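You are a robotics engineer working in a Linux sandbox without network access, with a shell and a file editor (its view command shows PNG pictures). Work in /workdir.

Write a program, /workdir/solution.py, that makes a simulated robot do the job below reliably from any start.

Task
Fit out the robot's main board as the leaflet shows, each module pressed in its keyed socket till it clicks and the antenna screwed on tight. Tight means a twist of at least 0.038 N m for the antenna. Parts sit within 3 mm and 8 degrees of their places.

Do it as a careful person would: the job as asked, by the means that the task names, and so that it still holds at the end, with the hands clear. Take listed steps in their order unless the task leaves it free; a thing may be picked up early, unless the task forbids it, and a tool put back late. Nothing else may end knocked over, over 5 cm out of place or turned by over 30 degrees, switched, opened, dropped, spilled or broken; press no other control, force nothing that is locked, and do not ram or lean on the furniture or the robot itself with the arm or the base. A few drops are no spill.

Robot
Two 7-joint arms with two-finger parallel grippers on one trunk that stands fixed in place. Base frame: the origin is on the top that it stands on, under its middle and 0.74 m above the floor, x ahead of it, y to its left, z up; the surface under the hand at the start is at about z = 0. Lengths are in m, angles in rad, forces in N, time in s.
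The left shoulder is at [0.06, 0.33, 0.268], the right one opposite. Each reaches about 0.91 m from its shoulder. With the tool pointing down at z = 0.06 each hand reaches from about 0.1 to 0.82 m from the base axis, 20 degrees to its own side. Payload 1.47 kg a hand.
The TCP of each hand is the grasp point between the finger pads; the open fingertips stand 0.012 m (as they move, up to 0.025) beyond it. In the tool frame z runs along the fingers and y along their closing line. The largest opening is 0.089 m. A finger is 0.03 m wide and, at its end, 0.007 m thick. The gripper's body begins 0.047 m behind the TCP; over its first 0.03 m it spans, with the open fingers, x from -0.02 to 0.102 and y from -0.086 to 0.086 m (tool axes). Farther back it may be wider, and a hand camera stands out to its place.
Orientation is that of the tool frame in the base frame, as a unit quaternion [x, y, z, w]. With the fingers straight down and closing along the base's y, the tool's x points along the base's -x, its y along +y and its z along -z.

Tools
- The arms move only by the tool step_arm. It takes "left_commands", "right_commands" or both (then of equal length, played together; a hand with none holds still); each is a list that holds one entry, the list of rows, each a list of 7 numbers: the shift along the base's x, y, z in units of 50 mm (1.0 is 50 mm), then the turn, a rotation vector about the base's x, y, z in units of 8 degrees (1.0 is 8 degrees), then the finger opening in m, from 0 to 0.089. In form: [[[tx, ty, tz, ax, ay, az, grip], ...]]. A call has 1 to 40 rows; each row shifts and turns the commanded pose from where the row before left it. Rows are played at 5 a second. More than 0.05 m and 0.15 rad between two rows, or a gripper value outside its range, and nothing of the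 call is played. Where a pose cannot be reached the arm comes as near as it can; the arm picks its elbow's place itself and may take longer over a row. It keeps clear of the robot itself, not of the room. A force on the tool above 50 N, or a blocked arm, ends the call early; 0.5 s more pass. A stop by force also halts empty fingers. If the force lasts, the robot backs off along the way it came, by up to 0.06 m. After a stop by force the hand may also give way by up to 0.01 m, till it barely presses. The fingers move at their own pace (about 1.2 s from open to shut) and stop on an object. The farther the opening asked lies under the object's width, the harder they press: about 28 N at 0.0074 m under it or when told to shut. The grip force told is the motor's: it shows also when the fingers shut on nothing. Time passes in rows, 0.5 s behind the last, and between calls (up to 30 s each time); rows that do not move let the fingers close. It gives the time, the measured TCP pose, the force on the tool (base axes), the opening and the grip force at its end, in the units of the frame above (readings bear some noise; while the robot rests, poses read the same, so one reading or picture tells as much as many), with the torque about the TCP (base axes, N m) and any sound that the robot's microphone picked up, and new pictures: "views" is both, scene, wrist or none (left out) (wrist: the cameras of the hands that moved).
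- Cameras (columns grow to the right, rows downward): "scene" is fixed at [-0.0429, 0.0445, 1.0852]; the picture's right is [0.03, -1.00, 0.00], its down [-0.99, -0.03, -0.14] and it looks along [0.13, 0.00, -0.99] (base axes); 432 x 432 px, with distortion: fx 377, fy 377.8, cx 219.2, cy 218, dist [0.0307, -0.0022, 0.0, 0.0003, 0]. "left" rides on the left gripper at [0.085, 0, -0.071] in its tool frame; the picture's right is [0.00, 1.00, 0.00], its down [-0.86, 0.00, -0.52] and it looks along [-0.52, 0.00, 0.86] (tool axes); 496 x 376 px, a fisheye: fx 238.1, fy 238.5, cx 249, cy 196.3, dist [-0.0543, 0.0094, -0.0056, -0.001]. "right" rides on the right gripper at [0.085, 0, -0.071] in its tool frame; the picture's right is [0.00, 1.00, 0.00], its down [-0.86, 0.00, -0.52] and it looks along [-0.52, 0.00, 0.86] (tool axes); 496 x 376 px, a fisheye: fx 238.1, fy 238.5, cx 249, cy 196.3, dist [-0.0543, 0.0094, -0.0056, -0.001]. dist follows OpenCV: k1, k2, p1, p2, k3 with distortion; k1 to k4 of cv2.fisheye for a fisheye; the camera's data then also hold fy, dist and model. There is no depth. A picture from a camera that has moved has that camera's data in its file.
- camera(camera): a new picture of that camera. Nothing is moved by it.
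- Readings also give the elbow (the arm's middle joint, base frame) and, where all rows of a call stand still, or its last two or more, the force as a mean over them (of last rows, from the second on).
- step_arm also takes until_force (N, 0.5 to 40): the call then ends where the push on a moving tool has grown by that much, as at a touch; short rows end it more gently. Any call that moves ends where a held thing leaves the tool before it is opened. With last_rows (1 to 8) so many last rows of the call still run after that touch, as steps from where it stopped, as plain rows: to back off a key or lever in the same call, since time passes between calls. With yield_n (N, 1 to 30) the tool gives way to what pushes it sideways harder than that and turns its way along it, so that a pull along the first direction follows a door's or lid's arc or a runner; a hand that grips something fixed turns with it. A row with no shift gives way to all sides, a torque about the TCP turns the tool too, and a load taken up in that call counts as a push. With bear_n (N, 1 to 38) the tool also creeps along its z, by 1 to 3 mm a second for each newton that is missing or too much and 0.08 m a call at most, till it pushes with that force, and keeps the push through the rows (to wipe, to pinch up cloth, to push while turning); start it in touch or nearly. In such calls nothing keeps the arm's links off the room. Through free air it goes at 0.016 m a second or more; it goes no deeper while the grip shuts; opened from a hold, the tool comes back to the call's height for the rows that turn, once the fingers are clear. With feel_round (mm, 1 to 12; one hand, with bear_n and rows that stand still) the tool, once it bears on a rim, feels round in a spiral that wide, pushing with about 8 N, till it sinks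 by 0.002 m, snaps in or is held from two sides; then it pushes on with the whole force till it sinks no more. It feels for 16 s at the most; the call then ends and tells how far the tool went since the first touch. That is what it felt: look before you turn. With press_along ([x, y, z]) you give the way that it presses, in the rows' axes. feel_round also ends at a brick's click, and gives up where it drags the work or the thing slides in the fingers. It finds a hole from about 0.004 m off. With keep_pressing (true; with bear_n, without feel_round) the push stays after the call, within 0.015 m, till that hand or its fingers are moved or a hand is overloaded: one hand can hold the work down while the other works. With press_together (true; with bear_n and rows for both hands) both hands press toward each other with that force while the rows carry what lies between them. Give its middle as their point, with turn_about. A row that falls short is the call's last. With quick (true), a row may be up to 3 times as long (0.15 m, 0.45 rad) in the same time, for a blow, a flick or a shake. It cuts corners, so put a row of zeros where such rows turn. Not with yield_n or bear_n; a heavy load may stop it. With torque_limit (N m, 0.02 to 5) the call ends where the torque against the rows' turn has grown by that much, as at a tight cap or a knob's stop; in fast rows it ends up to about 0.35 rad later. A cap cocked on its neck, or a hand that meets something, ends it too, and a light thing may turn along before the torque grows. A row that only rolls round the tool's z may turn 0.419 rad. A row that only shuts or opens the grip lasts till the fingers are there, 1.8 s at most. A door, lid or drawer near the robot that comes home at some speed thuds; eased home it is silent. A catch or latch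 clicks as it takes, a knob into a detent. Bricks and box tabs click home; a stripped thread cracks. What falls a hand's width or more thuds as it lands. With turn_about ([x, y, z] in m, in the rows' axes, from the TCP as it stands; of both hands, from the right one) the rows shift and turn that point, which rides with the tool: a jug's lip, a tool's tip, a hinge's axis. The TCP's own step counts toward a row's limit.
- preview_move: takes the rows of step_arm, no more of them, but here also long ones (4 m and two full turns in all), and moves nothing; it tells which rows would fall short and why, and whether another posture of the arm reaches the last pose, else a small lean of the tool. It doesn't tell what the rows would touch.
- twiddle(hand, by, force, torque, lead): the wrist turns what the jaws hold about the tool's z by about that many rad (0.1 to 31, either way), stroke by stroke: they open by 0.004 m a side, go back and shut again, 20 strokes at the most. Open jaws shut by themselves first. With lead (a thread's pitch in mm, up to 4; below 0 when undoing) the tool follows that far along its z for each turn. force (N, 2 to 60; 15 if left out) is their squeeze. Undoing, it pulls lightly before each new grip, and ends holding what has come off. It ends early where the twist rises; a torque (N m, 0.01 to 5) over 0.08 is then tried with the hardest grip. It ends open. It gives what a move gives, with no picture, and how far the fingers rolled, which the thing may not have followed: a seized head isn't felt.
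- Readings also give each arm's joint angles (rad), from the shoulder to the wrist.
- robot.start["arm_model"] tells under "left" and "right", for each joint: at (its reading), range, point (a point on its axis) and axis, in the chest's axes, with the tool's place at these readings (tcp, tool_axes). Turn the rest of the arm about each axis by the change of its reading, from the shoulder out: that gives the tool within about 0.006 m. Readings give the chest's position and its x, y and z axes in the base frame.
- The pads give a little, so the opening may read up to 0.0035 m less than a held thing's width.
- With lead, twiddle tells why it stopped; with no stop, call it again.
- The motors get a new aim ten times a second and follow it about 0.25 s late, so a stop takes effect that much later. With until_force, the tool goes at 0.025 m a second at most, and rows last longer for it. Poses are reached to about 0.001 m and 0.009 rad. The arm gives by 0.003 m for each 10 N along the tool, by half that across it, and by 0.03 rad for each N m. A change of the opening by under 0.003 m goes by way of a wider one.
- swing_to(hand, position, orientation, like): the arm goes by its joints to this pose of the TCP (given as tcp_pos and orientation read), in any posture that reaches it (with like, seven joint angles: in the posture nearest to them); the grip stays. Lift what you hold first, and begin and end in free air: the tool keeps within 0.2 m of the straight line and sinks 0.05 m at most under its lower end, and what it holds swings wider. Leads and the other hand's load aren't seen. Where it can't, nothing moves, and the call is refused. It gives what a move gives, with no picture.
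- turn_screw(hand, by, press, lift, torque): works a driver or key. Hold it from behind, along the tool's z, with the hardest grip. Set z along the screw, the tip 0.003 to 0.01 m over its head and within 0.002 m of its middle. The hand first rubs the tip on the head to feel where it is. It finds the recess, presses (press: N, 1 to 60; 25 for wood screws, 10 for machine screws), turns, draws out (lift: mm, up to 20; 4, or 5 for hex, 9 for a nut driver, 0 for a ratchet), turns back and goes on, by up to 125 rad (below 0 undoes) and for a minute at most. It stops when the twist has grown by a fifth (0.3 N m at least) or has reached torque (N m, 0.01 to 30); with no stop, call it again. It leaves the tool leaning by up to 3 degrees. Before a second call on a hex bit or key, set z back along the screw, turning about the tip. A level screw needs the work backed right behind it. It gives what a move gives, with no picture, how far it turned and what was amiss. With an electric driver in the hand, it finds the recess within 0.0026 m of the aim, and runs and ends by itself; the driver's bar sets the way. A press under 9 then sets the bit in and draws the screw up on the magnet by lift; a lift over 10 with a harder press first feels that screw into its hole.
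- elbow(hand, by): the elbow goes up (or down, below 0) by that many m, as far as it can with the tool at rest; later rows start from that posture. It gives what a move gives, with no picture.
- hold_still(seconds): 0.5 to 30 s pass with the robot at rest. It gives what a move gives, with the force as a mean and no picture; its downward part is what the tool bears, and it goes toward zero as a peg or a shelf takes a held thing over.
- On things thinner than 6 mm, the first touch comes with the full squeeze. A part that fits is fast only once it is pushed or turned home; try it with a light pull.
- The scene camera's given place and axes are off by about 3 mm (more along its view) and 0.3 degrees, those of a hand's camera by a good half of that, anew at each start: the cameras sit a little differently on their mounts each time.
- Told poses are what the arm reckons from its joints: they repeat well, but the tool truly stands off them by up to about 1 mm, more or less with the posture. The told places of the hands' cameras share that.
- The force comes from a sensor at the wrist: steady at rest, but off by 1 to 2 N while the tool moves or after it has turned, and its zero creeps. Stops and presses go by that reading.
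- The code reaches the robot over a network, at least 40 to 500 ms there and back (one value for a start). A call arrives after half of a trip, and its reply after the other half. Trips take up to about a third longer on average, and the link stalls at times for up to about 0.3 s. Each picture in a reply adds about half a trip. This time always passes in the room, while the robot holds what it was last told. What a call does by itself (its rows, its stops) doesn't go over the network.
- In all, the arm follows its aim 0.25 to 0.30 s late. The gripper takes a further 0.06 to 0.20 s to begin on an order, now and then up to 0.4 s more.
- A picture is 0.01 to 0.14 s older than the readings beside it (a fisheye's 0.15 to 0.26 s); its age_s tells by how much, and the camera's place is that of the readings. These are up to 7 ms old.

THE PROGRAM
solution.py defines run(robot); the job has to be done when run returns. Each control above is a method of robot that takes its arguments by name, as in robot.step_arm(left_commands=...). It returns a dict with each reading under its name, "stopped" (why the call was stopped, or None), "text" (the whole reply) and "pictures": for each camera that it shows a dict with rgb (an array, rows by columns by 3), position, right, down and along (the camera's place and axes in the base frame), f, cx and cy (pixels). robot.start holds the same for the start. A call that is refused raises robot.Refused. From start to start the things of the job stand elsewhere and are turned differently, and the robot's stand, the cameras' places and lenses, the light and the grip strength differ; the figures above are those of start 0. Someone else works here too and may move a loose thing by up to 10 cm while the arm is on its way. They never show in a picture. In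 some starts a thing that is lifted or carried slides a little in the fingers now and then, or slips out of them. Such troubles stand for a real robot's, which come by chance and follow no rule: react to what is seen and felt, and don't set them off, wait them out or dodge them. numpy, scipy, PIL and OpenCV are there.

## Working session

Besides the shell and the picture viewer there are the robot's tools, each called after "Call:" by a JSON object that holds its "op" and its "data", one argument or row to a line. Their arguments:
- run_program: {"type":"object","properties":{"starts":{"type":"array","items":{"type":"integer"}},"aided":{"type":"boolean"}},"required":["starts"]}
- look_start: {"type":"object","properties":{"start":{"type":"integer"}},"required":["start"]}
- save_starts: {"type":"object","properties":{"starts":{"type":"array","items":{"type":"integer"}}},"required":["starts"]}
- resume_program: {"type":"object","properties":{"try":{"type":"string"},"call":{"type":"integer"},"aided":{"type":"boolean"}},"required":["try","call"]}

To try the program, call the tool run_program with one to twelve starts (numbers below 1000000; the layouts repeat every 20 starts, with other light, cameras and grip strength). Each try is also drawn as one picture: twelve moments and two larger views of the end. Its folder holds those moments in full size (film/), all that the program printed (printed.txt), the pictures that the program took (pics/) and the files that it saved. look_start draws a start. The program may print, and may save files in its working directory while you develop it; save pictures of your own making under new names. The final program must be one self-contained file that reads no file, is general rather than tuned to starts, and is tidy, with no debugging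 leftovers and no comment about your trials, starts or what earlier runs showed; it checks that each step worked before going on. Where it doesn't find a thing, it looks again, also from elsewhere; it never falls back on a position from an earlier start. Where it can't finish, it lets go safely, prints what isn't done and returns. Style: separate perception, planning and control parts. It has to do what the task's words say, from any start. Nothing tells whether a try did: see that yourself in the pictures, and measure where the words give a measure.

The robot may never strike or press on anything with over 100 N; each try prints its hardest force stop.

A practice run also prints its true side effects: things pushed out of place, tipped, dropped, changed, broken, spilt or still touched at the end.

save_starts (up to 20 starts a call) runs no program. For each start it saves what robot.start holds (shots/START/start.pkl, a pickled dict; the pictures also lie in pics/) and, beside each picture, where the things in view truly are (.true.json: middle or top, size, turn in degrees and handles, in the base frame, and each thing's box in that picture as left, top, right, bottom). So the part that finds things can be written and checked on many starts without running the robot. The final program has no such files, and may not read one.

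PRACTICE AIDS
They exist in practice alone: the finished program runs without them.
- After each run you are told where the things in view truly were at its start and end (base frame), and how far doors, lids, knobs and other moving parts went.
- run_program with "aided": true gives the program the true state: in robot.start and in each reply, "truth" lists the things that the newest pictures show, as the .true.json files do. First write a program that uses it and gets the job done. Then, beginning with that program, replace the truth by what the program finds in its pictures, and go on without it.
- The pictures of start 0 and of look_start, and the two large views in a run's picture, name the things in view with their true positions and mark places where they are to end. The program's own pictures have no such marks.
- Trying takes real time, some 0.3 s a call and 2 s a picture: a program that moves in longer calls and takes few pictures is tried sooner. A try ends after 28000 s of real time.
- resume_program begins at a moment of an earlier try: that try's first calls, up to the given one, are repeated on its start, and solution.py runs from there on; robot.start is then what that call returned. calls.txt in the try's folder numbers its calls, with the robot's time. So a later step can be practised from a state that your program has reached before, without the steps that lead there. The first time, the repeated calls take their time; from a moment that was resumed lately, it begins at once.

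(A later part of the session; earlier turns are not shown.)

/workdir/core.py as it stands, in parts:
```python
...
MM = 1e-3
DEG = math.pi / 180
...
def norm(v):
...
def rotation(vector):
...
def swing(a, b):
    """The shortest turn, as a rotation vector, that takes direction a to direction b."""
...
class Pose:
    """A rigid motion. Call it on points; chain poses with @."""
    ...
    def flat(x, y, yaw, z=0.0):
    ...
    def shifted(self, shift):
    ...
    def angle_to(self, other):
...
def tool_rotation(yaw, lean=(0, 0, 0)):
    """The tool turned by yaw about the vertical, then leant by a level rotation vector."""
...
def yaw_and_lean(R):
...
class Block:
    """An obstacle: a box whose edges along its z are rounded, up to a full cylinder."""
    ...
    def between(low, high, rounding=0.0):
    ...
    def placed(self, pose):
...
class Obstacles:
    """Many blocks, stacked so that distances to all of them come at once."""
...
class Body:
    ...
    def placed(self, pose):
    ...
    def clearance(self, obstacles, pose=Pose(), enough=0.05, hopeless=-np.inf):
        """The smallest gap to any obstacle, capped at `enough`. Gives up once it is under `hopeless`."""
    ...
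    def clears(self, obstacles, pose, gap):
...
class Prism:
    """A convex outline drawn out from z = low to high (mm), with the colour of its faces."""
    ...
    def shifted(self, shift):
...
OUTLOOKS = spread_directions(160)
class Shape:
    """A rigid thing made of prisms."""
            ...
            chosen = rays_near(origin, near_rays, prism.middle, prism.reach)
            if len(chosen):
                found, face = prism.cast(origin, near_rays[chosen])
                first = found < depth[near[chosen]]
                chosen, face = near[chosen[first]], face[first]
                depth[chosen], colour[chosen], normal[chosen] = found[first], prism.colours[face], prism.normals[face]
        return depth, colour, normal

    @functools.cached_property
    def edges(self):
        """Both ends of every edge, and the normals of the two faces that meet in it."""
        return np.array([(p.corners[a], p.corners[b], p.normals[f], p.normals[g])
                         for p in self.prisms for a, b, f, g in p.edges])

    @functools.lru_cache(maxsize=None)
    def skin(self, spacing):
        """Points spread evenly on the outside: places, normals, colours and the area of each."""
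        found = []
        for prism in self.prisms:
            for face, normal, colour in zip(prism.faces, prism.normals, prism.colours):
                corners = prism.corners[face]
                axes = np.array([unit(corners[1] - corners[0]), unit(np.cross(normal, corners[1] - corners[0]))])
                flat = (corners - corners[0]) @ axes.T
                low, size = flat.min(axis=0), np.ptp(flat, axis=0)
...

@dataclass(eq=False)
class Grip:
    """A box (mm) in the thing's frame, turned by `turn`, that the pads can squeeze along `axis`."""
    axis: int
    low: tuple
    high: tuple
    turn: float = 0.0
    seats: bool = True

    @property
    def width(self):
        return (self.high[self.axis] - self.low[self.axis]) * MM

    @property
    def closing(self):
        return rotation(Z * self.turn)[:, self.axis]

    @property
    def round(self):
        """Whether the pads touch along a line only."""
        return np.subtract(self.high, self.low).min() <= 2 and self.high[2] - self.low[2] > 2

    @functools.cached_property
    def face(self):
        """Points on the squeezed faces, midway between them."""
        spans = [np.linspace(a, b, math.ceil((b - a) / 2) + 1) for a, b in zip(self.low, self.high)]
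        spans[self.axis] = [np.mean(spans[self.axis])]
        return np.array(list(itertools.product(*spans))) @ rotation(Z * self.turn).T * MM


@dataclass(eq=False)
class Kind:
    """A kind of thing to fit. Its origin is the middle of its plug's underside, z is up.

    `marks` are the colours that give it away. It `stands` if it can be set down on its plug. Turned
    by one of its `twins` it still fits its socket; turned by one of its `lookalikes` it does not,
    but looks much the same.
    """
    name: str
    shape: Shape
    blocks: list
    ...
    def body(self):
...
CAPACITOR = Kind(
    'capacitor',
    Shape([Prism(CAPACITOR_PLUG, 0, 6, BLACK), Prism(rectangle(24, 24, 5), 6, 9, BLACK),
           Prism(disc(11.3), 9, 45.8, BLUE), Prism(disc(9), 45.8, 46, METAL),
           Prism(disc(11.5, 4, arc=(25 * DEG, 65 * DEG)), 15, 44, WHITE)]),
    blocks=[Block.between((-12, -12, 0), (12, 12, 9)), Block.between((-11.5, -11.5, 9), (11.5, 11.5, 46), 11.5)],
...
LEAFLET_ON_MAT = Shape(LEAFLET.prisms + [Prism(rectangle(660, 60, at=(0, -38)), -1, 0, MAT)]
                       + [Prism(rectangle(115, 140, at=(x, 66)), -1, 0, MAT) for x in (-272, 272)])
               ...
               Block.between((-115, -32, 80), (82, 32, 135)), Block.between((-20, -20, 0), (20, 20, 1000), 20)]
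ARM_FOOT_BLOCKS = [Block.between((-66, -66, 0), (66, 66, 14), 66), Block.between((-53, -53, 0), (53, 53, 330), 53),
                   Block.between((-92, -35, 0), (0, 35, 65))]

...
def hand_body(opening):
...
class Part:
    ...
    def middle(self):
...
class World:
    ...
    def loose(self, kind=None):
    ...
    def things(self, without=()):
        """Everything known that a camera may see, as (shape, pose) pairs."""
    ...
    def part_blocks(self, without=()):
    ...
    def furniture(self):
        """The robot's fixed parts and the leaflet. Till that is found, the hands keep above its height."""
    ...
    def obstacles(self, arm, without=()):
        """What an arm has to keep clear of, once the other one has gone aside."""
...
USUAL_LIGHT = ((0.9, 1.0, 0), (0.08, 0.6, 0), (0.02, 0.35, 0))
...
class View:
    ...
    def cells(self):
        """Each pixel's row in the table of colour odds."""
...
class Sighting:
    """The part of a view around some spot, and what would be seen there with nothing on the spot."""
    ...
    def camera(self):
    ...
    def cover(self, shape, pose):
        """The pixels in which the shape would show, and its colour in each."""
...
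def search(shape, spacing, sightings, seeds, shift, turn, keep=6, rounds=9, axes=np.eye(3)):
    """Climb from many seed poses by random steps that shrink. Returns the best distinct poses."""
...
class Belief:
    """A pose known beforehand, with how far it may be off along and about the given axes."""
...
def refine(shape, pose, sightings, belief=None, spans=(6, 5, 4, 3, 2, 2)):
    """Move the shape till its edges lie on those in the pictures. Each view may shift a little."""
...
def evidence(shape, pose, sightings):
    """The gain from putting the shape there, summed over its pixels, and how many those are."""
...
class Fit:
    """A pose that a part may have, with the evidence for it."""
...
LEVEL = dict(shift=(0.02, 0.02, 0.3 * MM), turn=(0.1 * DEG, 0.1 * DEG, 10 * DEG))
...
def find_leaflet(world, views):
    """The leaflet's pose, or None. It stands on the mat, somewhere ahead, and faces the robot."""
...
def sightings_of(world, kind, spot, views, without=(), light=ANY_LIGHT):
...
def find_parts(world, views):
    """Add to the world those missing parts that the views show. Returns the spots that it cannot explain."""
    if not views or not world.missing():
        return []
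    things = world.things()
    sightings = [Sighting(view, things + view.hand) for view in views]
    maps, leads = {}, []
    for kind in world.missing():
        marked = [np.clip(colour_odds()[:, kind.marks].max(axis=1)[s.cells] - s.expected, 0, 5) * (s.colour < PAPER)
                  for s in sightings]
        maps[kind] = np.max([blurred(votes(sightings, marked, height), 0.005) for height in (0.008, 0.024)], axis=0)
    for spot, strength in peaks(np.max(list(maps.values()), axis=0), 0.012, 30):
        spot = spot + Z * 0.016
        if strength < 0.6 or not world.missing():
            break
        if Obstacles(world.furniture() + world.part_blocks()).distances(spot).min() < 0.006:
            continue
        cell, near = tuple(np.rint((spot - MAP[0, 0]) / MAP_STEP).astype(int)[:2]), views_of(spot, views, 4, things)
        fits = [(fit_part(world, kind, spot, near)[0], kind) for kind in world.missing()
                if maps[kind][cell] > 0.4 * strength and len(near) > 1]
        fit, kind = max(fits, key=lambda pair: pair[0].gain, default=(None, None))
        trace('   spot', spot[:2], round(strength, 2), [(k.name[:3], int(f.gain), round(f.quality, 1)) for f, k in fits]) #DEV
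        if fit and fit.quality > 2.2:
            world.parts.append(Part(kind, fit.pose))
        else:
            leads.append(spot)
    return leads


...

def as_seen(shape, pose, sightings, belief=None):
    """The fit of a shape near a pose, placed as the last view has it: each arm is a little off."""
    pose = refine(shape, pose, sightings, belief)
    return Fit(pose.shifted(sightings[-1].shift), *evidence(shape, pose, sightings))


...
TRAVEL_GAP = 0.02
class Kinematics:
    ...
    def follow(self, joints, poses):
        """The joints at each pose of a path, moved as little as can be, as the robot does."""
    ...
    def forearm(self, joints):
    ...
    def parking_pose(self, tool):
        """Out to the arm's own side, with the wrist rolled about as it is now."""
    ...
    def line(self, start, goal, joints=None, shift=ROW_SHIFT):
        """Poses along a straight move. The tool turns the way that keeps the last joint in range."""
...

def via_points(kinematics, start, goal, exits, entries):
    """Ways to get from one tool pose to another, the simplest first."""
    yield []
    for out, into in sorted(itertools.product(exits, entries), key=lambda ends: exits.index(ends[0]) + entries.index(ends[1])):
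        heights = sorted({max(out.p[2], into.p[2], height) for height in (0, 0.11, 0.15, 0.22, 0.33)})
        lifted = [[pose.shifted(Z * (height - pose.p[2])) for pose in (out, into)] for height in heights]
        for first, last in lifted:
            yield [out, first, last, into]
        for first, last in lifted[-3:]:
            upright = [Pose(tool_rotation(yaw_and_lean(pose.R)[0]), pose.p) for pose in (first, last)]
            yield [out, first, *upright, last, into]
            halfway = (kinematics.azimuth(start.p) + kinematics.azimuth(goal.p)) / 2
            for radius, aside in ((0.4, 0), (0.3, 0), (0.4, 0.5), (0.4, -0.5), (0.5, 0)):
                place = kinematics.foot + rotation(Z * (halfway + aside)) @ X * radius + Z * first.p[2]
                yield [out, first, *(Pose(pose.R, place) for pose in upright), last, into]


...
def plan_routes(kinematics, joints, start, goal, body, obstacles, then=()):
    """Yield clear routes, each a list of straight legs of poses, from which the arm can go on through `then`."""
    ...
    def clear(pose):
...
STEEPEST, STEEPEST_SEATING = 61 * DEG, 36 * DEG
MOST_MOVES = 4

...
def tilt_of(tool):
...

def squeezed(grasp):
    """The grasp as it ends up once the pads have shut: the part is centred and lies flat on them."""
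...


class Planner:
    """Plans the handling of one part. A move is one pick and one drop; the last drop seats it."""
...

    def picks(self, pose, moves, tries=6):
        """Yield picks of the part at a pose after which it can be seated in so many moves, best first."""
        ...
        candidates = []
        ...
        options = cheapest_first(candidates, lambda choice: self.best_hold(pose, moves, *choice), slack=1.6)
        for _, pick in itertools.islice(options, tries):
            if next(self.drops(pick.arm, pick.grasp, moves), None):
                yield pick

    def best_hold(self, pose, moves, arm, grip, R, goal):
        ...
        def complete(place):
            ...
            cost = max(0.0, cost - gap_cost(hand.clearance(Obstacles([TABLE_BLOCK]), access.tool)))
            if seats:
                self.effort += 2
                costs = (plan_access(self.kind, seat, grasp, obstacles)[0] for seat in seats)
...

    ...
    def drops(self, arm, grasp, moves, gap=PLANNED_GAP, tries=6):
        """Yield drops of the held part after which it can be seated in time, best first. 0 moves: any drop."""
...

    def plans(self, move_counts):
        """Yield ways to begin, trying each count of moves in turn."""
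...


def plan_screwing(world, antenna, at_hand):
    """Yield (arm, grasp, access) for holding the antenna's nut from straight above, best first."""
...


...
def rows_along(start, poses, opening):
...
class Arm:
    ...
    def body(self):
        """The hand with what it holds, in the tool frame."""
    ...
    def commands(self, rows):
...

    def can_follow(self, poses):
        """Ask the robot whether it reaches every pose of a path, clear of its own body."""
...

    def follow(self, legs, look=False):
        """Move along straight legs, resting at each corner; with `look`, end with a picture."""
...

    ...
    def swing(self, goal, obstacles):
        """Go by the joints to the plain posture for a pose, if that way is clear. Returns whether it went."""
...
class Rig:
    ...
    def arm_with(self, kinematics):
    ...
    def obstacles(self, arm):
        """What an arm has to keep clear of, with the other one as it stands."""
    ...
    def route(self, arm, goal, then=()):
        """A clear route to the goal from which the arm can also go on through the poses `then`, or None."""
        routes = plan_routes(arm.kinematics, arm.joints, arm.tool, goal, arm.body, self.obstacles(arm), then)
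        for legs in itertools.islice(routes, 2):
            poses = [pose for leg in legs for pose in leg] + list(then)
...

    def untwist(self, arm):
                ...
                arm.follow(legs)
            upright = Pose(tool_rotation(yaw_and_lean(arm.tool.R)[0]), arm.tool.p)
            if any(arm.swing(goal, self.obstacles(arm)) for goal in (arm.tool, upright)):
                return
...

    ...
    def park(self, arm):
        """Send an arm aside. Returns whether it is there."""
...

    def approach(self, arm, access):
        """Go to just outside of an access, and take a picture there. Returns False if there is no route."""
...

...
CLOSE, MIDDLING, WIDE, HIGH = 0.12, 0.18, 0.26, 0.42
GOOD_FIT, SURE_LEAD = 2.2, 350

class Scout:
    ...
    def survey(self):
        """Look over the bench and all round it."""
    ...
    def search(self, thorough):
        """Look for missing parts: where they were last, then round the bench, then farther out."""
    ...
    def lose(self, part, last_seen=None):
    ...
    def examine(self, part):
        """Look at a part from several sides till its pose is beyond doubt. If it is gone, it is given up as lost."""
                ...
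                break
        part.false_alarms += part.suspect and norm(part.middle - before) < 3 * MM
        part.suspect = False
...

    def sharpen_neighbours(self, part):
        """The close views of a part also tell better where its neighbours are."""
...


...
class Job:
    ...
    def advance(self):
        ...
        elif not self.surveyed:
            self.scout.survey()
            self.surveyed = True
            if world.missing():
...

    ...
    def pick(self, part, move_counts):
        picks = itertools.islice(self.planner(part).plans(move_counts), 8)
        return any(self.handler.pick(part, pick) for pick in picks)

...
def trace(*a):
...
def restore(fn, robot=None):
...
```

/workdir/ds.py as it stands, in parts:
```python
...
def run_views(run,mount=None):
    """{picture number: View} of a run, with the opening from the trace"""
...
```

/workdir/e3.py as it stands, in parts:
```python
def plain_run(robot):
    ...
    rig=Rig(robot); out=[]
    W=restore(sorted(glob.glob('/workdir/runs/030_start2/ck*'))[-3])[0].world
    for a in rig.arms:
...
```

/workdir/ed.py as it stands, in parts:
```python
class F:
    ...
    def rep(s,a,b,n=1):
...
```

View /workdir/v/a.png

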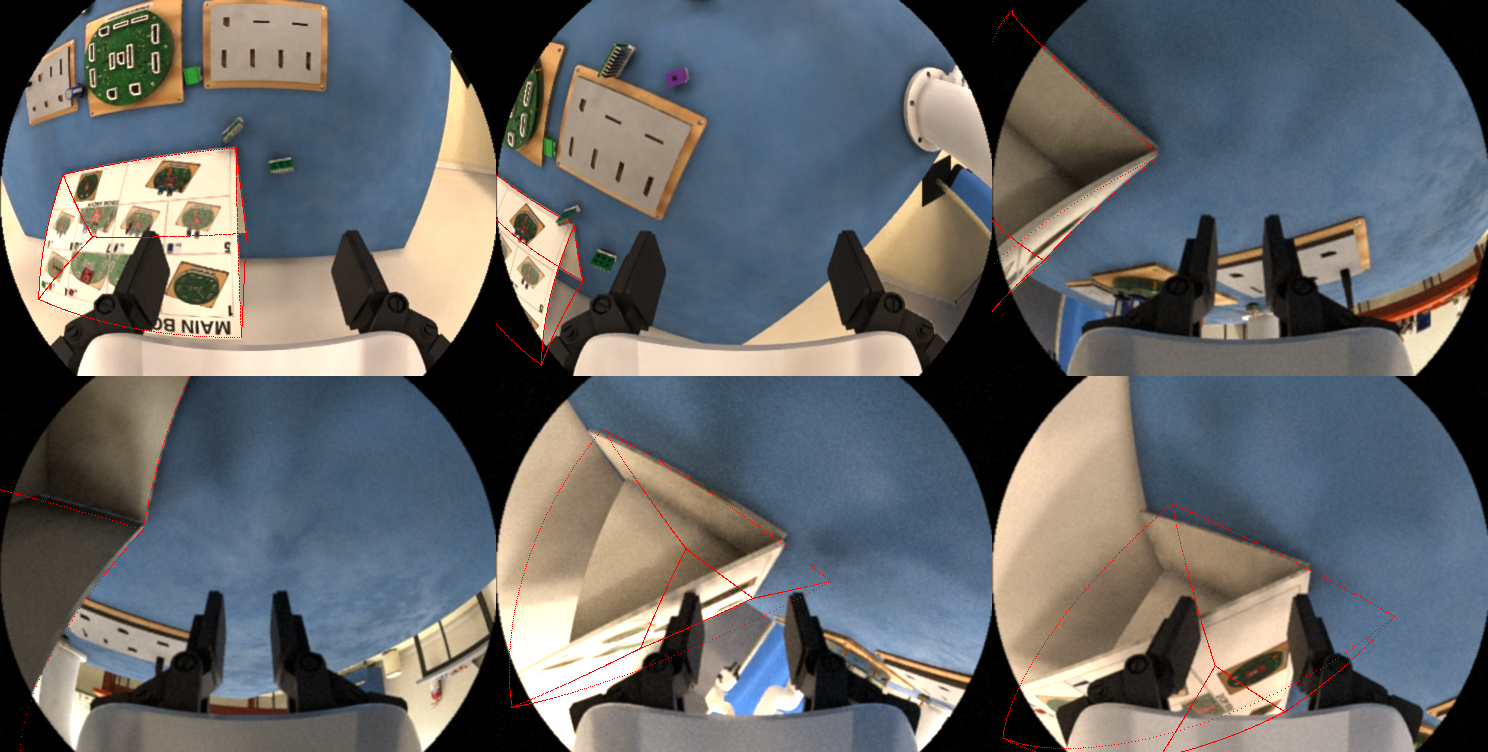

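```bash
cd /workdir && python3 - <<'E'
from ed import F
F('20').between("LEAFLET_SLOPE =","LEAFLET_ON_MAT","""LEAFLET_SLOPE = Pose(rotation(X * 59.5 * DEG), (0, 0, 0.006))
LEAFLET = Shape([Prism([(0, 0), (193, 0), (151, 262), (0, 6)], -210, 210, PAPER, pose=Pose(np.array([Y, Z, X]).T))])
""")
E
cat ed.py; grep -n "LEAFLET" src/20_models.py; python3 build.py; cat > t16.py <<'E'
from ds import *
from core import *
import glob,core
core.trace=lambda *a:None
for r in sorted(glob.glob('runs/029_*')+glob.glob('runs/030_*')):
    job,_,T=restore(sorted(glob.glob(r+'/ck_*.pkl'))[3]); W=job.world; t=[t for t in T.values() if t['name']=='leaflet'][0]
    V=list(run_views(r[5:]).values()); W.leaflet=None; W.parts=[]; tb=W.table; W.table=None
    o=[]
    for vs in (V[:3],V[:5],V[2:5]):
        L=find_leaflet(W,vs); o.append(L and ((t['centre']-L(LEAFLET.middle))@L.R/MM)[:2].round(1))
    print(r,o)
E
python3 t16.py
```

```text
class F:
    def __init__(s,name):
        import glob; s.p=glob.glob('/workdir/src/%s*.py'%name)[0]; s.t=open(s.p).read()
    def rep(s,a,b,n=1):
        assert s.t.count(a)>=1,('missing',a[:80]); assert n==0 or s.t.count(a)==n,('count',s.t.count(a),a[:80]); s.t=s.t.replace(a,b); open(s.p,'w').write(s.t); return s
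    def between(s,a,b,new):
        i=s.t.index(a); j=s.t.index(b,i+1) if b else len(s.t); s.t=s.t[:i]+new+s.t[j:]; open(s.p,'w').write(s.t); return s
    def add(s,new): s.t+=new; open(s.p,'w').write(s.t); return s
361:LEAFLET_HEIGHT = 0.27
362:LEAFLET_SLOPE = Pose(rotation(X * 59.5 * DEG), (0, 0, 0.006))
363:LEAFLET = Shape([Prism([(0, 0), (193, 0), (151, 262), (0, 6)], -210, 210, PAPER, pose=Pose(np.array([Y, Z, X]).T))])
364:LEAFLET_ON_MAT = Shape(LEAFLET.prisms + [Prism(rectangle(660, 60, at=(0, -38)), -1, 0, MAT)]
366:LEAFLET_BLOCK = Block.between((-215, -15, -200), (215, 305, 5)).placed(LEAFLET_SLOPE)
2567 lines
runs/029_start12 [array([-0.6, -0.7]), array([-0.7, -1.7]), array([-0.6, -3.2])]
runs/029_start15 [array([0.2, 0.7]), array([0.2, 0.2]), array([-0.1, -0.3])]
runs/029_start6 [array([-2.3, -1. ]), array([-2.4, -1.4]), array([-2.7, -2.3])]
runs/029_start9 [array([-1.3, -0.7]), array([-1.3, -1.3]), array([-1.3, -2.2])]
runs/030_start0 [array([0.5, 0.4]), array([ 0.1, -0. ]), array([ 0.1, -0.4])]
runs/030_start1 [array([-2.5, -1. ]), array([-2.1, -1.1]), array([-2.1, -1.8])]
runs/030_start12 [array([-0.6, -0.4]), array([-0.5, -1.5]), array([-0.4, -2.8])]
runs/030_start2 [array([-1.2, -0.6]), array([-1.2, -1. ]), array([-3.1, -2.2])]
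runs/030_start4 [array([-0.4,  0.2]), array([-0.8,  0.1]), array([37.8, -2.7])]
runs/030_start5 [array([ 1.2, -3.4]), array([ 0.1, -1.9]), array([ 0.3, -3.1])]
```

```bash
cd /workdir && cat > t17.py <<'E'
from ds import *
from core import *
import glob,core
core.trace=lambda *a:None
def clutter(shape,pose,sightings):
    odd=tot=0
    for s in sightings:
        m=np.zeros(s.cells.shape,np.uint8); m.ravel()[s.cover(shape,pose)[0]]=1
        d=cv2.distanceTransform(1-m,cv2.DIST_L2,3)*norm(pose.p-s.camera.p)/s.view.lens.focal[0]
        ring=(d>2*MM)&(d<8*MM)&(s.depth>norm(pose.p-s.camera.p)-0.03)
        odd+=(s.expected[ring]<-1.5).sum(); tot+=ring.sum()
    return odd/(tot+1)
out=[]
for f in sorted(glob.glob('runs/029_*/snap*examine.pkl')+glob.glob('runs/030_*/snap*examine.pkl')):
    W,part,views,fit=restore(f)
    if fit.quality<2.2: continue
    out.append((clutter(part.kind.shape,fit.pose,sightings_of(W,part.kind,part.middle,views[-3:],[part],USUAL_LIGHT)),f[5:],part.kind.name,round(fit.quality,1),part.middle.round(2)))
out.sort(key=lambda o:-o[0]); print(len(out))
for o in out[:24]: print('%.2f'%o[0],*o[1:])
print([round(o[0],2) for o in out if 'start4' in o[1] and o[4][0]>0.57])
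E
python3 t17.py
```

```text
171
0.44 030_start4/snap_0275_examine.pkl driver card 3.2 [ 0.59 -0.46  0.03]
0.41 030_start4/snap_0269_examine.pkl driver card 3.2 [ 0.58 -0.48  0.03]
0.37 030_start4/snap_0283_examine.pkl driver card 3.5 [ 0.59 -0.46  0.02]
0.37 030_start4/snap_0271_examine.pkl driver card 3.4 [ 0.58 -0.47  0.02]
0.32 030_start4/snap_0292_examine.pkl driver card 3.1 [ 0.64 -0.46  0.02]
0.21 030_start4/snap_0287_examine.pkl driver card 3.4 [ 0.63 -0.45  0.02]
0.10 029_start15/snap_0199_examine.pkl driver card 3.8 [0.26 0.04 0.03]
0.09 030_start4/snap_0182_examine.pkl capacitor 4.7 [ 0.37 -0.37  0.02]
0.08 030_start4/snap_0184_examine.pkl capacitor 4.2 [ 0.37 -0.37  0.02]
0.08 030_start0/snap_0221_examine.pkl driver card 3.6 [0.38 0.11 0.02]
0.08 030_start5/snap_0224_examine.pkl capacitor 5.2 [ 0.24 -0.22  0.02]
0.07 030_start4/snap_0251_examine.pkl driver card 3.5 [0.54 0.01 0.02]
0.06 030_start12/snap_0191_examine.pkl driver card 2.9 [0.29 0.07 0.02]
0.05 030_start4/snap_0079_examine.pkl relay 5.1 [ 0.16 -0.24  0.01]
0.05 030_start4/snap_0131_examine.pkl fuse 5.0 [ 0.38 -0.13  0.  ]
0.04 029_start15/snap_0169_examine.pkl capacitor 4.5 [0.38 0.04 0.02]
0.03 029_start9/snap_0078_examine.pkl relay 4.7 [ 0.25 -0.1   0.02]
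0.03 029_start15/snap_0151_examine.pkl fuse 5.2 [0.34 0.3  0.01]
0.03 030_start5/snap_0372_examine.pkl antenna 4.1 [ 0.25 -0.35  0.04]
0.03 030_start0/snap_0327_examine.pkl radio module 4.0 [ 0.25 -0.12  0.01]
0.03 030_start2/snap_0219_examine.pkl fuse 3.3 [0.17 0.11 0.01]
0.02 030_start0/snap_0283_examine.pkl driver card 3.6 [0.29 0.12 0.01]
0.02 030_start2/snap_0328_examine.pkl capacitor 4.7 [ 0.35 -0.13  0.02]
0.02 030_start5/snap_0042_examine.pkl gyro module 4.5 [ 0.23 -0.17  0.01]
[0.44, 0.41, 0.37, 0.37, 0.32, 0.21]
```

```bash
cd /workdir && python3 - <<'E'
from ed import F
F('34').between("def find_leaflet","def settled",'''def find_leaflet(world, views):
    """The leaflet's pose, or None. It stands on the mat, somewhere ahead, and faces the robot."""
    sightings = [Sighting(view, world.things([LEAFLET]) + view.hand) for view in views]
    poses = [Pose.flat(x, y, math.atan2(y, x) + (yaw - 90) * DEG) for x in np.arange(0.2, 0.8, 0.08)
             for y in np.arange(-0.5, 0.51, 0.1) for yaw in (-30, 0, 30)]
    for spacing, shift, turn, keep in ((35 * MM, 0.03, 10 * DEG, 3), (12 * MM, 0.02, 2 * DEG, 1)):
        poses = search(LEAFLET_ON_MAT, spacing, sightings, poses, (shift, shift, 0), (0, 0, turn), keep)
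    pose = refine(LEAFLET, poses[0], sightings, Belief(poses[0], **LEVEL), spans=(12, 9, 6, 4, 3))
    fit = Fit(pose, *evidence(LEAFLET_ON_MAT, pose, sightings))
    trace('leaflet', fit.quality, fit.area) #DEV
    return pose if fit.area > 20000 and fit.quality > 0.8 else None


''')
E
python3 build.py; cat > t16.py <<'E'
from ds import *
from core import *
import glob,core
q=[]
core.trace=lambda *a:q.append(round(a[1],1))
for r in sorted(glob.glob('runs/029_*')+glob.glob('runs/030_*')):
    job,_,T=restore(sorted(glob.glob(r+'/ck_*.pkl'))[3]); W=job.world; t=[t for t in T.values() if t['name']=='leaflet'][0]
    V=list(run_views(r[5:]).values()); W.leaflet=None; W.parts=[]; tb=W.table; W.table=None
    o=[]; q.clear(); t0=time.time()
    for vs in (V[:5],V[2:5],V[3:5],V[5:13]):
        if len(vs)>5: W.table=tb
        L=find_leaflet(W,vs); o.append(L and ((t['centre']-L(LEAFLET.middle))@L.R/MM)[:2].round(1))
    print(r,*o,q,'%.1f'%(time.time()-t0))
E
python3 t16.py
```

```text
2568 lines
runs/029_start12 [-0.7 -1.7] [-0.6 -3.2] [-0.7 -3.4] None [1.7, 1.8, 1.8, -2.3] 8.1
runs/029_start15 [0.2 0.2] [-0.  -0.4] [ 0.1 -1. ] None [1.7, 1.7, 1.7, -0.5] 7.9
runs/029_start6 [-2.4 -1.4] [-2.7 -2.3] [-2.7 -2.8] [-1.5 -3. ] [1.9, 1.9, 2.0, 2.1] 7.0
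runs/029_start9 [-1.3 -1.3] [-1.4 -2.2] [-0.9 -2.8] None [1.7, 1.7, 1.7, -2.1] 7.9
runs/030_start0 [-0.  -0.1] [ 0.  -0.5] [-0.6 -0.9] [-0.9 -1.9] [1.7, 1.7, 1.6, 2.2] 8.5
runs/030_start1 [-2.1 -1.1] [-2.1 -1.8] [-1.6 -1.8] None [1.9, 1.9, 1.9, -0.9] 8.2
runs/030_start12 [-0.5 -1.5] [-0.5 -2.9] [-0.4 -3.2] None [1.7, 1.8, 1.8, -1.9] 10.0
runs/030_start2 [-1.2 -1.1] [-1.4 -2.3] [-1.4 -2.8] None [1.8, 1.8, 1.8, -2.6] 8.6
runs/030_start4 [-0.8  0.1] [ 0.2 -2.7] None None [1.8, 1.8, 1.5, -2.8] 7.5
runs/030_start5 [ 0. -2.] [ 0.3 -3.2] [ 0.6 -2.5] None [1.8, 1.8, 1.7, -2.7] 8.2
```

```bash
cd /workdir && python3 - <<'E'
from ed import F
F('50').between("def via_points","@functools.lru_cache(maxsize=None)\ndef camera_places",'''@dataclass
class Route:
    """Straight legs of tool poses, with the tool and the joints at their end."""
    legs: list
    tool: Pose
    joints: np.ndarray


def lifted(pose, height):
    return pose.shifted(Z * max(0.0, height - pose.p[2]))


def upright(pose):
    return Pose(tool_rotation(yaw_and_lean(pose.R)[0]), pose.p)


class Router:
    """Finds clear routes for a body from one tool pose to another. Near both ends it may pass closer to things."""

    def __init__(self, kinematics, joints, start, goal, body, obstacles):
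        self.kinematics, self.body, self.obstacles = kinematics, body, obstacles
        self.start, self.goal, self.origin = start, goal, Route([], start, joints)
        self.ends = [(pose.p, body.clearance(obstacles, pose) - 1.5 * MM) for pose in (start, goal)]
        self.forearm_gap = min(0.005, kinematics.forearm(joints).clearance(obstacles) - 0.005)

    def clear(self, pose):
        gaps = [gap + 0.12 * max(0.0, norm(pose.p - end) - 0.025) for end, gap in self.ends]
        return self.body.clears(self.obstacles, pose, min(TRAVEL_GAP, *gaps))

    def extended(self, route, stops):
        """The route carried on straight from stop to stop, or None where that is not clear."""
        for stop in stops:
            if norm(stop.p - route.tool.p) < 0.2 * MM and route.tool.angle_to(stop) < 0.1 * DEG:
                continue
            leg = self.kinematics.line(route.tool, stop, route.joints)
            between = (a.shifted((b.p - a.p) * t) for a, b in zip([route.tool] + leg, leg) for t in (0.25, 0.5, 0.75))
            trail = all(map(self.clear, itertools.chain(leg, between))) and self.kinematics.follow(route.joints, leg)
            if not trail or any(self.kinematics.forearm(joints).clearance(self.obstacles) < self.forearm_gap
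                                for joints in trail):
                return None
            route = Route(route.legs + [leg], stop, trail[-1])
        return route

    def doorsteps(self, end):
        """Poses near an end of the route from which to go up: the end itself, and some with more room."""
        def room(pose):
            return min(self.body.clearance(self.obstacles, pose.shifted(z * Z), 0.07) for z in (0, 0.1))

        ways = [-end.R[:, 2], *OUTLOOKS[(OUTLOOKS[:, 2] > 0.1) & (OUTLOOKS[:, 2] < 0.9)][::2]]
        steps = [end.shifted(0.08 * way) for way in ways
                 if all(self.clear(end.shifted(length * way)) for length in (0.08, 0.04, 0.02, 0.01))]
        return list(dict.fromkeys([end] + steps[:1] + sorted(steps, key=room)[-1:]))

    def arches(self, out, into):
        """Lists of stops that lead up, across and down again, the lowest first."""
        floor = max(out.p[2], into.p[2])
        for height in sorted({max(floor, height) for height in (0, 0.11, 0.15, 0.22, 0.33)}):
            yield [out, lifted(out, height), lifted(into, height), into]
        halfway = (self.kinematics.azimuth(out.p) + self.kinematics.azimuth(into.p)) / 2
        for height in (0.15, 0.25):
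            first, last = lifted(out, height), lifted(into, height)
            inner = self.kinematics.foot + rotation(Z * halfway) @ X * 0.4 + Z * max(height, floor)
            yield [out, first, last, into]
            yield [out, first, upright(first), upright(last), last, into]
            yield [out, first, Pose(upright(first).R, inner), Pose(upright(last).R, inner), last, into]

    def wanderings(self, exits, entries):
        """Grow a tree of short legs toward random poses, and try to reach the goal from each new branch."""
        random, kinematics = np.random.default_rng(0), self.kinematics
        tree = list(filter(None, (self.extended(self.origin, [pose]) for pose in exits)))
        low, high = sorted(kinematics.azimuth(pose.p) for pose in (self.start, self.goal))
        for _ in range(120):
            azimuth, radius, height, roll = random.uniform((low - 0.6, 0.25, 0.1, -2.5), (high + 0.6, 0.6, 0.4, 2.5))
            aim = Pose(tool_rotation(azimuth + math.pi + roll),
                       kinematics.foot + rotation(Z * azimuth) @ X * radius + Z * height)
            route = min(tree, key=lambda route: norm(route.tool.p - aim.p) + 0.1 * route.tool.angle_to(aim))
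            route = self.extended(route, kinematics.line(route.tool, aim, route.joints)[:random.integers(2, 7)][-1:])
            if route:
                tree.append(route)
                into = entries[random.integers(len(entries))]
                yield self.extended(route, [lifted(into, random.uniform(0.05, 0.25)), into, self.goal])

    def attempts(self):
        yield self.extended(self.origin, [self.goal])
        yield from (self.extended(self.origin, stops) for stops in self.arches(self.start, self.goal))
        exits, entries = self.doorsteps(self.start), self.doorsteps(self.goal)
        for out, into in list(itertools.product(exits, entries))[1:]:
            yield from (self.extended(self.origin, stops + [self.goal]) for stops in self.arches(out, into))
        yield from self.wanderings(exits, entries)

    def routes(self, then):
        """Yield the legs of routes from which the arm can go on through the poses `then`, the simplest first."""
        for route in filter(None, self.attempts()):
            if self.kinematics.follow(route.joints, then) is not None:
                yield route.legs


''')
F('75').rep("""        routes = plan_routes(arm.kinematics, arm.joints, arm.tool, goal, arm.body, self.obstacles(arm), then)
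        for legs in itertools.islice(routes, 2):""","""        router = Router(arm.kinematics, arm.joints, arm.tool, goal, arm.body, self.obstacles(arm))
        for legs in itertools.islice(router.routes(then), 5):""").rep("""            upright = Pose(tool_rotation(yaw_and_lean(arm.tool.R)[0]), arm.tool.p)
            if any(arm.swing(goal, self.obstacles(arm)) for goal in (arm.tool, upright)):""","""            if any(arm.swing(goal, self.obstacles(arm)) for goal in (arm.tool, upright(arm.tool))):""")
F('75').rep("""    def approach(self, arm, access):""",'''    def admits(self, kinematics, access):
        """Close to a shoulder the robot keeps a distance of its own: ask it whether the hand may go there."""
        arm = self.arm_with(kinematics)
        if not crowding(self.world, access):
            return True
        self.park(self.other(arm))
        return all(arm.has_posture(tool, access.opening) for tool in (access.tool, access.outside))

    def approach(self, arm, access):''')
F('70').between("    def can_follow","    def follow(self, legs",'''    def preview(self, poses, opening):
        return self.robot.preview_move(**self.commands(rows_along(self.tool, poses, opening)))['text']

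    def has_posture(self, tool, opening):
        """Ask the robot whether it reaches a pose at all, clear of its own body."""
        return 'no clear posture' not in self.preview([tool], opening)

    def can_follow(self, poses):
        """Ask the robot whether it reaches every pose of a path, clear of its own body."""
        stride = max(2, math.ceil(len(poses) / 39))
        try:
            return 'fall short' not in self.preview(poses[::-stride][::-1], self.opening)
        except self.robot.Refused:
            return False

''')
F('25').rep("""    @functools.cached_property
    def robot_shape""","""    @functools.cached_property
    def shoulders(self):
        return Obstacles(ARM_COLUMN.placed(Pose(p=arm.foot)) for arm in self.arms)

    @functools.cached_property
    def robot_shape""")
F('20').rep("""ARM_FOOT_BLOCKS = [Block.between((-66, -66, 0), (66, 66, 14), 66), Block.between((-53, -53, 0), (53, 53, 330), 53),
                   Block.between((-92, -35, 0), (0, 35, 65))]""","""ARM_COLUMN = Block.between((-53, -53, 0), (53, 53, 330), 53)
ARM_FOOT_BLOCKS = [ARM_COLUMN, Block.between((-66, -66, 0), (66, 66, 14), 66), Block.between((-92, -35, 0), (0, 35, 65))]""")
F('55').rep("""def squeezed(grasp):""",'''def crowding(world, access):
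    """A cost for a hand that comes so near to a shoulder that the robot may refuse to go there."""
    return (SHOULDER_BERTH - hand_body(access.opening).clearance(world.shoulders, access.tool, SHOULDER_BERTH)) / 0.01


def squeezed(grasp):''').rep("MOST_MOVES = 4","SHOULDER_BERTH = 0.045\nMOST_MOVES = 4").rep("""            if seats:
                self.effort += 2""","""            cost += crowding(self.world, access)
            if seats:
                self.effort += 2""").rep("def picks(self, pose, moves, tries=6):","def picks(self, pose, moves, tries=6, wanted=None):").rep("""        for _, pick in itertools.islice(options, tries):
            if next(self.drops(pick.arm""","""        for pick in itertools.islice(filter(wanted, (pick for _, pick in options)), tries):
            if next(self.drops(pick.arm""").between("    def plans(","def plan_screwing",'''    def plans(self, move_counts, admits):
        """Yield ways to begin, each unlike those before it, trying each count of moves in turn."""
        offered = []

        def wanted(pick):
            self.effort += 100
            return all(pick.arm is not other.arm or pick.access.tool.angle_to(other.access.tool) > 20 * DEG
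                       for other in offered) and admits(pick.arm, pick.access)

        for moves in move_counts:
            self.effort = 0
            for pick in self.picks(self.part.pose, moves, 12 if moves == 1 else 5, wanted):
                offered.append(pick)
                yield pick


''')
F('90').rep("plans(move_counts), 8)","plans(move_counts, self.rig.admits), 8)")
F('36').rep("def as_seen(",'''def clutter(world, part, views):
    """The share of the rim round a part in which the views show something unknown."""
    strange, count = 0, 1
    for sighting in sightings_of(world, part.kind, part.middle, views, [part], USUAL_LIGHT):
        distance, beside = norm(part.middle - sighting.camera.p), np.ones(sighting.cells.shape, np.uint8)
        beside.flat[sighting.cover(part.kind.shape, part.pose)[0]] = 0
        away = cv2.distanceTransform(beside, cv2.DIST_L2, 3) * distance / sighting.view.lens.focal[0]
        rim = (away > 2 * MM) & (away < 8 * MM) & (sighting.depth > distance - 0.03)
        strange, count = strange + (sighting.expected[rim] < -1.5).sum(), count + rim.sum()
    return strange / count


def as_seen(''')
F('78').rep("""        part.false_alarms += part.suspect""","""        if not self.stands_out(part):
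            self.lose(part)
            world.hazards += part.blocks
            return False
        part.false_alarms += part.suspect""").rep("""    def sharpen_neighbours""",'''    def stands_out(self, part):
        """Whether what was taken for a part is a thing of its own, and not a corner of something larger."""
        if clutter(self.world, part, part.views) > MOST_CLUTTER:
            find_parts(self.world, part.views)
        return clutter(self.world, part, part.views) <= MOST_CLUTTER

    def sharpen_neighbours''').rep("GOOD_FIT, SURE_LEAD = 2.2, 350","GOOD_FIT, SURE_LEAD, MOST_CLUTTER = 2.2, 350, 0.2")
F('34').rep("world.furniture() + world.part_blocks()","world.furniture() + world.hazards + world.part_blocks()")
F('90').rep("""            self.scout.survey()
        self.scout.search(thorough=True)""","""            self.world.hazards = []
            self.scout.survey()
        self.scout.search(thorough=True)""")
E
python3 build.py; cat > t18.py <<'E'
from core import *
import glob,core
job,_,T=restore('runs/030_start1/ck_0221.pkl'); rig=job.rig; arm=rig.arms[0]
goal=arm.kinematics.parking_pose(arm.tool)
R=Router(arm.kinematics,arm.joints,arm.tool,goal,arm.body,rig.obstacles(arm))
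t=time.time()
for i,r in enumerate(R.attempts()):
    if r: print(i,[len(l) for l in r.legs],'%.1f'%(time.time()-t))
print(i,time.time()-t)
job,_,T=restore(sorted(glob.glob('runs/030_start2/ck*'))[-3]); W=job.world; part=W.loose(CAPACITOR)[0]
n=[0]
def adm(k,a):
    n[0]+=1
    if n[0]<25: print('  ask',W.arms.index(k),a.tool.p,'tilt %.0f az %.0f'%(tilt_of(a.tool)/DEG,math.atan2(-a.tool.R[1,2],-a.tool.R[0,2])/DEG),a.opening,'crowd %.1f'%crowding(W,a),'%.1f'%(time.time()-t))
    return False
t=time.time(); print(list(Planner(W,part).plans((1,2),adm)),n,time.time()-t)
E
python3 t18.py
```

```text
2667 lines
2 [2, 22] 0.1
3 [2, 3, 22] 0.1
5 [5, 22] 0.2
9 [2, 23, 2] 0.4
10 [2, 3, 23, 2] 0.5
12 [5, 22, 2] 0.6
16 [2, 21, 2] 0.8
17 [2, 3, 21, 2] 0.8
19 [5, 21, 2] 0.9
23 [2, 1, 22] 1.1
24 [2, 1, 3, 22] 1.1
26 [2, 3, 22] 1.2
30 [2, 1, 22, 2] 1.4
31 [2, 1, 3, 22, 2] 1.4
33 [2, 3, 22, 2] 1.5
37 [2, 1, 20, 2] 1.7
38 [2, 1, 3, 20, 2] 1.7
40 [2, 3, 20, 2] 1.8
43 [2, 5, 21] 1.9
44 [2, 1, 22] 2.0
45 [2, 1, 3, 22] 2.0
47 [2, 4, 22] 2.1
48 [2, 4, 3, 22] 2.2
51 [2, 1, 22, 2] 2.3
52 [2, 1, 3, 22, 2] 2.4
54 [2, 4, 22, 2] 2.5
55 [2, 4, 3, 22, 2] 2.6
57 [2, 6, 20, 2] 2.7
58 [2, 1, 20, 2] 2.7
59 [2, 1, 3, 20, 2] 2.8
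61 [2, 4, 20, 2] 2.9
62 [2, 4, 3, 20, 2] 2.9
64 [2, 2, 19, 2] 3.0
65 [2, 2, 3, 17, 2] 3.1
66 [2, 2, 3, 2, 18, 2] 3.1
67 [2, 2, 3, 2, 2, 19, 2] 3.1
68 [2, 2, 3, 2, 3, 15, 2] 3.2
69 [2, 2, 3, 2, 3, 6, 12, 2] 3.2
70 [2, 2, 3, 2, 3, 6, 5, 17, 2] 3.3
71 [2, 2, 3, 2, 3, 6, 3, 9] 3.3
72 [2, 5, 22, 2] 3.3
73 [2, 2, 3, 2, 3, 4, 15] 3.4
74 [2, 2, 3, 2, 3, 4, 6, 20] 3.4
75 [2, 2, 3, 4, 20, 2] 3.5
76 [2, 2, 3, 2, 3, 6, 5, 6, 22, 2] 3.5
77 [2, 2, 3, 2, 3, 6, 3, 4, 10, 2] 3.6
78 [2, 2, 3, 2, 3, 6, 3, 2, 10] 3.6
79 [2, 2, 3, 2, 3, 6, 3, 4, 2, 8, 2] 3.6
80 [2, 5, 3, 21, 2] 3.7
81 [2, 2, 3, 2, 3, 6, 3, 4, 2, 5, 13, 2] 3.7
82 [2, 5, 3, 6, 25, 2] 3.8
83 [2, 2, 3, 2, 3, 6, 3, 4, 2, 5, 4, 17, 2] 3.8
84 [2, 2, 3, 2, 3, 6, 5, 6, 5, 23] 4.0
85 [2, 2, 3, 2, 3, 6, 3, 4, 2, 5, 4, 6, 20, 2] 4.0
86 [2, 2, 3, 2, 3, 6, 3, 4, 2, 5, 4, 2, 18, 2] 4.1
87 [2, 2, 3, 2, 3, 6, 3, 4, 2, 2, 8, 2] 4.2
88 [2, 2, 3, 2, 3, 6, 3, 4, 2, 5, 4, 6, 4, 24] 4.3
89 [2, 2, 3, 2, 3, 6, 3, 4, 2, 5, 5, 8, 2] 4.3
90 [2, 2, 3, 2, 3, 6, 5, 6, 5, 2, 21] 4.3
91 [2, 2, 3, 2, 3, 6, 3, 4, 2, 5, 4, 3, 18, 2] 4.4
92 [2, 5, 3, 6, 3, 23, 2] 4.4
93 [2, 2, 3, 2, 3, 6, 3, 4, 2, 5, 4, 6, 22] 4.5
94 [2, 5, 3, 6, 3, 5, 28, 2] 4.6
95 [2, 2, 3, 2, 3, 6, 3, 2, 4, 10] 4.6
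96 [2, 2, 3, 2, 3, 6, 3, 4, 2, 5, 4, 6, 3, 22, 2] 4.6
97 [2, 2, 3, 2, 2, 16] 4.7
98 [2, 2, 3, 2, 3, 6, 3, 4, 2, 5, 4, 6, 4, 2, 26, 2] 4.7
99 [2, 2, 3, 2, 3, 6, 3, 4, 2, 5, 4, 6, 2, 24] 4.8
100 [2, 2, 3, 2, 3, 6, 3, 3, 12] 4.8
101 [2, 2, 3, 2, 3, 6, 5, 6, 5, 2, 25, 2] 4.9
102 [2, 2, 3, 2, 3, 6, 3, 4, 2, 5, 4, 6, 4, 2, 3, 26, 2] 4.9
103 [2, 2, 3, 2, 3, 6, 5, 6, 4, 18, 2] 5.0
104 [2, 2, 3, 2, 3, 6, 3, 4, 2, 2, 3, 5, 2] 5.0
105 [2, 2, 3, 2, 3, 6, 3, 4, 2, 5, 4, 6, 4, 2, 3, 2, 25, 2] 5.1
106 [2, 2, 3, 2, 3, 6, 3, 3, 12, 2] 5.1
107 [2, 5, 3, 5, 19] 5.2
108 [2, 2, 3, 2, 3, 6, 3, 4, 2, 2, 3, 6, 8, 2] 5.2
109 [2, 2, 3, 2, 3, 6, 3, 4, 2, 2, 3, 4, 6, 2] 5.2
110 [2, 2, 3, 2, 3, 4, 6, 4, 24, 2] 5.3
111 [2, 5, 3, 2, 21, 2] 5.4
112 [2, 2, 3, 2, 3, 6, 5, 6, 6, 27] 5.4
113 [2, 2, 3, 2, 3, 6, 3, 4, 2, 5, 4, 6, 4, 2, 3, 3, 29, 2] 5.5
114 [2, 5, 3, 6, 3, 5, 28, 2] 5.6
115 [2, 2, 3, 2, 3, 6, 3, 3, 3, 11, 2] 5.6
116 [2, 2, 3, 2, 3, 6, 3, 4, 2, 5, 4, 6, 4, 2, 3, 29] 5.7
117 [2, 2, 3, 2, 3, 6, 3, 4, 2, 5, 3, 13] 5.7
118 [2, 2, 3, 2, 3, 6, 3, 4, 2, 5, 4, 6, 4, 2, 3, 3, 4, 32] 5.8
119 [2, 2, 3, 2, 3, 6, 5, 6, 5, 2, 3, 28, 2] 5.9
120 [2, 5, 3, 5, 3, 17, 2] 5.9
121 [2, 2, 3, 2, 3, 6, 3, 4, 2, 5, 4, 6, 3, 23] 5.9
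122 [2, 2, 3, 2, 3, 6, 3, 4, 2, 5, 4, 6, 4, 2, 3, 3, 4, 5, 34, 2] 6.0
123 [2, 5, 3, 6, 3, 3, 21] 6.1
124 [2, 2, 3, 2, 3, 6, 3, 2, 4, 3, 9, 2] 6.1
125 [2, 2, 3, 2, 3, 6, 3, 4, 2, 5, 4, 3, 4, 15, 2] 6.1
126 [2, 2, 3, 2, 3, 6, 3, 4, 2, 2, 3, 4, 4, 5, 2] 6.2
127 [2, 2, 3, 2, 3, 6, 3, 4, 6, 15] 6.2
129 [2, 5, 3, 6, 3, 3, 22, 2] 6.4
130 [2, 2, 3, 2, 3, 6, 3, 4, 2, 2, 3, 6, 3, 7, 2] 6.4
131 [2, 2, 3, 2, 3, 6, 3, 4, 2, 5, 4, 6, 4, 2, 3, 3, 4, 5, 3, 33, 2] 6.5
132 [2, 2, 3, 2, 3, 6, 3, 3, 2, 13, 2] 6.5
133 [2, 2, 3, 2, 3, 6, 3, 4, 2, 5, 4, 4, 17, 2] 6.6
134 [2, 5, 3, 6, 3, 5, 3, 31, 2] 6.6
135 [2, 2, 3, 2, 3, 6, 5, 6, 3, 22] 6.7
136 [2, 2, 3, 2, 3, 6, 3, 4, 2, 5, 4, 6, 3, 3, 22, 2] 6.8
137 [2, 2, 3, 2, 3, 6, 3, 4, 2, 2, 3, 6, 6, 2] 6.9
138 [2, 5, 3, 6, 3, 3, 4, 25] 7.0
139 [2, 2, 3, 2, 3, 6, 3, 2, 4, 4, 11, 2] 7.1
140 [2, 5, 3, 6, 3, 5, 3, 4, 34] 7.2
141 [2, 2, 3, 2, 3, 6, 5, 6, 5, 2, 3, 3, 30, 2] 7.3
142 [2, 2, 3, 2, 3, 6, 5, 2, 17, 2] 7.4
143 [2, 2, 3, 2, 3, 6, 5, 6, 3, 3, 25, 2] 7.5
144 [2, 2, 3, 2, 3, 4, 6, 4, 6, 30, 2] 7.7
145 [2, 2, 3, 2, 3, 6, 3, 4, 2, 2, 3, 6, 3, 3, 5] 7.7
146 [2, 2, 3, 2, 3, 6, 3, 4, 2, 2, 4, 12, 2] 7.8
147 [2, 2, 3, 2, 3, 4, 6, 2, 21] 7.9
148 [2, 2, 3, 2, 3, 5, 13, 2] 8.0
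149 [2, 2, 3, 2, 3, 4, 6, 4, 6, 3, 30, 2] 8.1
150 [2, 2, 3, 2, 3, 6, 3, 4, 2, 5, 3, 15, 2] 8.2
151 [2, 5, 3, 6, 3, 5, 2, 28, 2] 8.3
152 [2, 2, 3, 2, 3, 4, 6, 2, 19, 2] 8.4
153 [2, 5, 3, 6, 3, 3, 3, 23, 2] 8.5
154 [2, 2, 3, 2, 3, 4, 6, 4, 6, 3, 3, 29, 2] 8.6
155 [2, 5, 3, 6, 3, 5, 3, 4, 2, 36] 8.7
156 [2, 5, 3, 6, 3, 5, 3, 3, 31, 2] 8.8
157 [2, 2, 3, 2, 3, 6, 3, 4, 2, 10] 8.8
158 [2, 5, 3, 5, 3, 5, 2, 15, 2] 8.8
159 [2, 2, 3, 2, 3, 6, 5, 6, 4, 3, 15] 8.9
160 [2, 2, 3, 2, 3, 4, 3, 18] 8.9
161 [2, 2, 3, 2, 3, 6, 3, 4, 2, 5, 4, 6, 4, 2, 3, 3, 4, 5, 3, 5, 38, 2] 9.0
162 [2, 2, 3, 2, 3, 4, 6, 4, 2, 22, 2] 9.0
163 [2, 2, 3, 2, 3, 4, 3, 3, 21, 2] 9.1
164 [2, 2, 3, 2, 3, 6, 3, 3, 2, 2, 11] 9.1
165 [2, 2, 3, 2, 3, 6, 3, 4, 2, 5, 4, 6, 4, 2, 3, 3, 4, 5, 3, 33, 2] 9.2
166 [2, 2, 3, 2, 3, 6, 3, 4, 2, 5, 4, 6, 4, 2, 3, 3, 2, 27, 2] 9.2
167 [2, 2, 3, 2, 2, 3, 16, 2] 9.3
168 [2, 2, 3, 2, 3, 4, 6, 4, 6, 3, 3, 29, 2] 9.3
169 [2, 5, 3, 6, 3, 5, 3, 4, 4, 38, 2] 9.4
170 [2, 2, 3, 2, 3, 4, 6, 4, 2, 26] 9.4
171 [2, 5, 3, 6, 3, 5, 3, 4, 2, 2, 38, 2] 9.5
172 [2, 2, 3, 2, 3, 6, 5, 6, 5, 2, 3, 27, 2] 9.6
173 [2, 2, 3, 2, 3, 6, 3, 4, 2, 5, 4, 4, 2, 16, 2] 9.6
174 [2, 2, 3, 2, 3, 6, 5, 6, 5, 2, 3, 3, 2, 31] 9.7
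175 [2, 2, 3, 2, 3, 6, 3, 4, 2, 5, 4, 6, 4, 2, 3, 3, 28, 2] 9.8
176 [2, 2, 3, 2, 3, 6, 3, 4, 2, 5, 4, 6, 4, 2, 3, 3, 4, 5, 3, 2, 33, 2] 9.9
176 9.906420707702637
  ask 1 [ 0.0218 -0.2336  0.0425] tilt 35 az 109 0.0366 crowd 1.9 52.7
  ask 1 [ 0.0221 -0.2344  0.0449] tilt 40 az 109 0.0366 crowd 2.1 52.7
  ask 1 [ 0.0183 -0.2354  0.0425] tilt 35 az 124 0.0366 crowd 2.2 52.7
  ask 1 [ 0.018  -0.2349  0.0372] tilt 40 az 124 0.0366 crowd 2.3 52.7
  ask 1 [ 0.0175 -0.2342  0.036 ] tilt 45 az 124 0.0366 crowd 2.2 52.7
  ask 1 [ 0.0257 -0.2329  0.0425] tilt 35 az 94 0.0366 crowd 2.5 52.7
  ask 1 [ 0.0171 -0.2336  0.0424] tilt 50 az 124 0.0366 crowd 2.2 52.7
  ask 1 [ 0.0149 -0.2376  0.0372] tilt 40 az 139 0.0366 crowd 2.9 52.7
  ask 1 [ 0.0153 -0.238   0.0425] tilt 35 az 139 0.0366 crowd 2.8 52.7
  ask 1 [ 0.0173 -0.2339  0.0495] tilt 55 az 124 0.0366 crowd 2.3 52.7
  ask 1 [ 0.0142 -0.237   0.036 ] tilt 45 az 139 0.0366 crowd 2.9 52.7
  ask 1 [ 0.0297 -0.2326  0.0372] tilt 40 az 79 0.0366 crowd 3.1 52.7
  ask 1 [ 0.0296 -0.2331  0.0425] tilt 35 az 79 0.0366 crowd 3.1 52.7
  ask 1 [ 0.0137 -0.2366  0.0424] tilt 50 az 139 0.0366 crowd 2.8 52.7
  ask 1 [ 0.0299 -0.2317  0.036 ] tilt 45 az 79 0.0366 crowd 3.1 52.7
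  ask 1 [ 0.0139 -0.2416  0.0449] tilt 40 az 154 0.0366 crowd 3.5 52.7
  ask 1 [ 0.03   -0.231   0.0424] tilt 50 az 79 0.0366 crowd 3.1 52.7
  ask 1 [ 0.0319 -0.2371  0.0484] tilt 40 az 64 0.0366 crowd 3.8 52.7
  ask 1 [ 0.014  -0.2368  0.0495] tilt 55 az 139 0.0366 crowd 2.9 52.7
  ask 1 [ 0.0142 -0.2418  0.0474] tilt 45 az 154 0.0366 crowd 3.6 52.7
  ask 1 [ 0.0262 -0.2465  0.0492] tilt 45 az 109 0.0366 crowd 3.4 52.7
  ask 1 [ 0.032  -0.237   0.0457] tilt 45 az 64 0.0366 crowd 3.9 52.7
  ask 1 [ 0.0346 -0.2388  0.0457] tilt 45 az 49 0.0366 crowd 3.9 52.7
  ask 1 [ 0.0144 -0.2419  0.0446] tilt 50 az 154 0.0366 crowd 3.6 52.7
[] [58] 52.66604828834534
```

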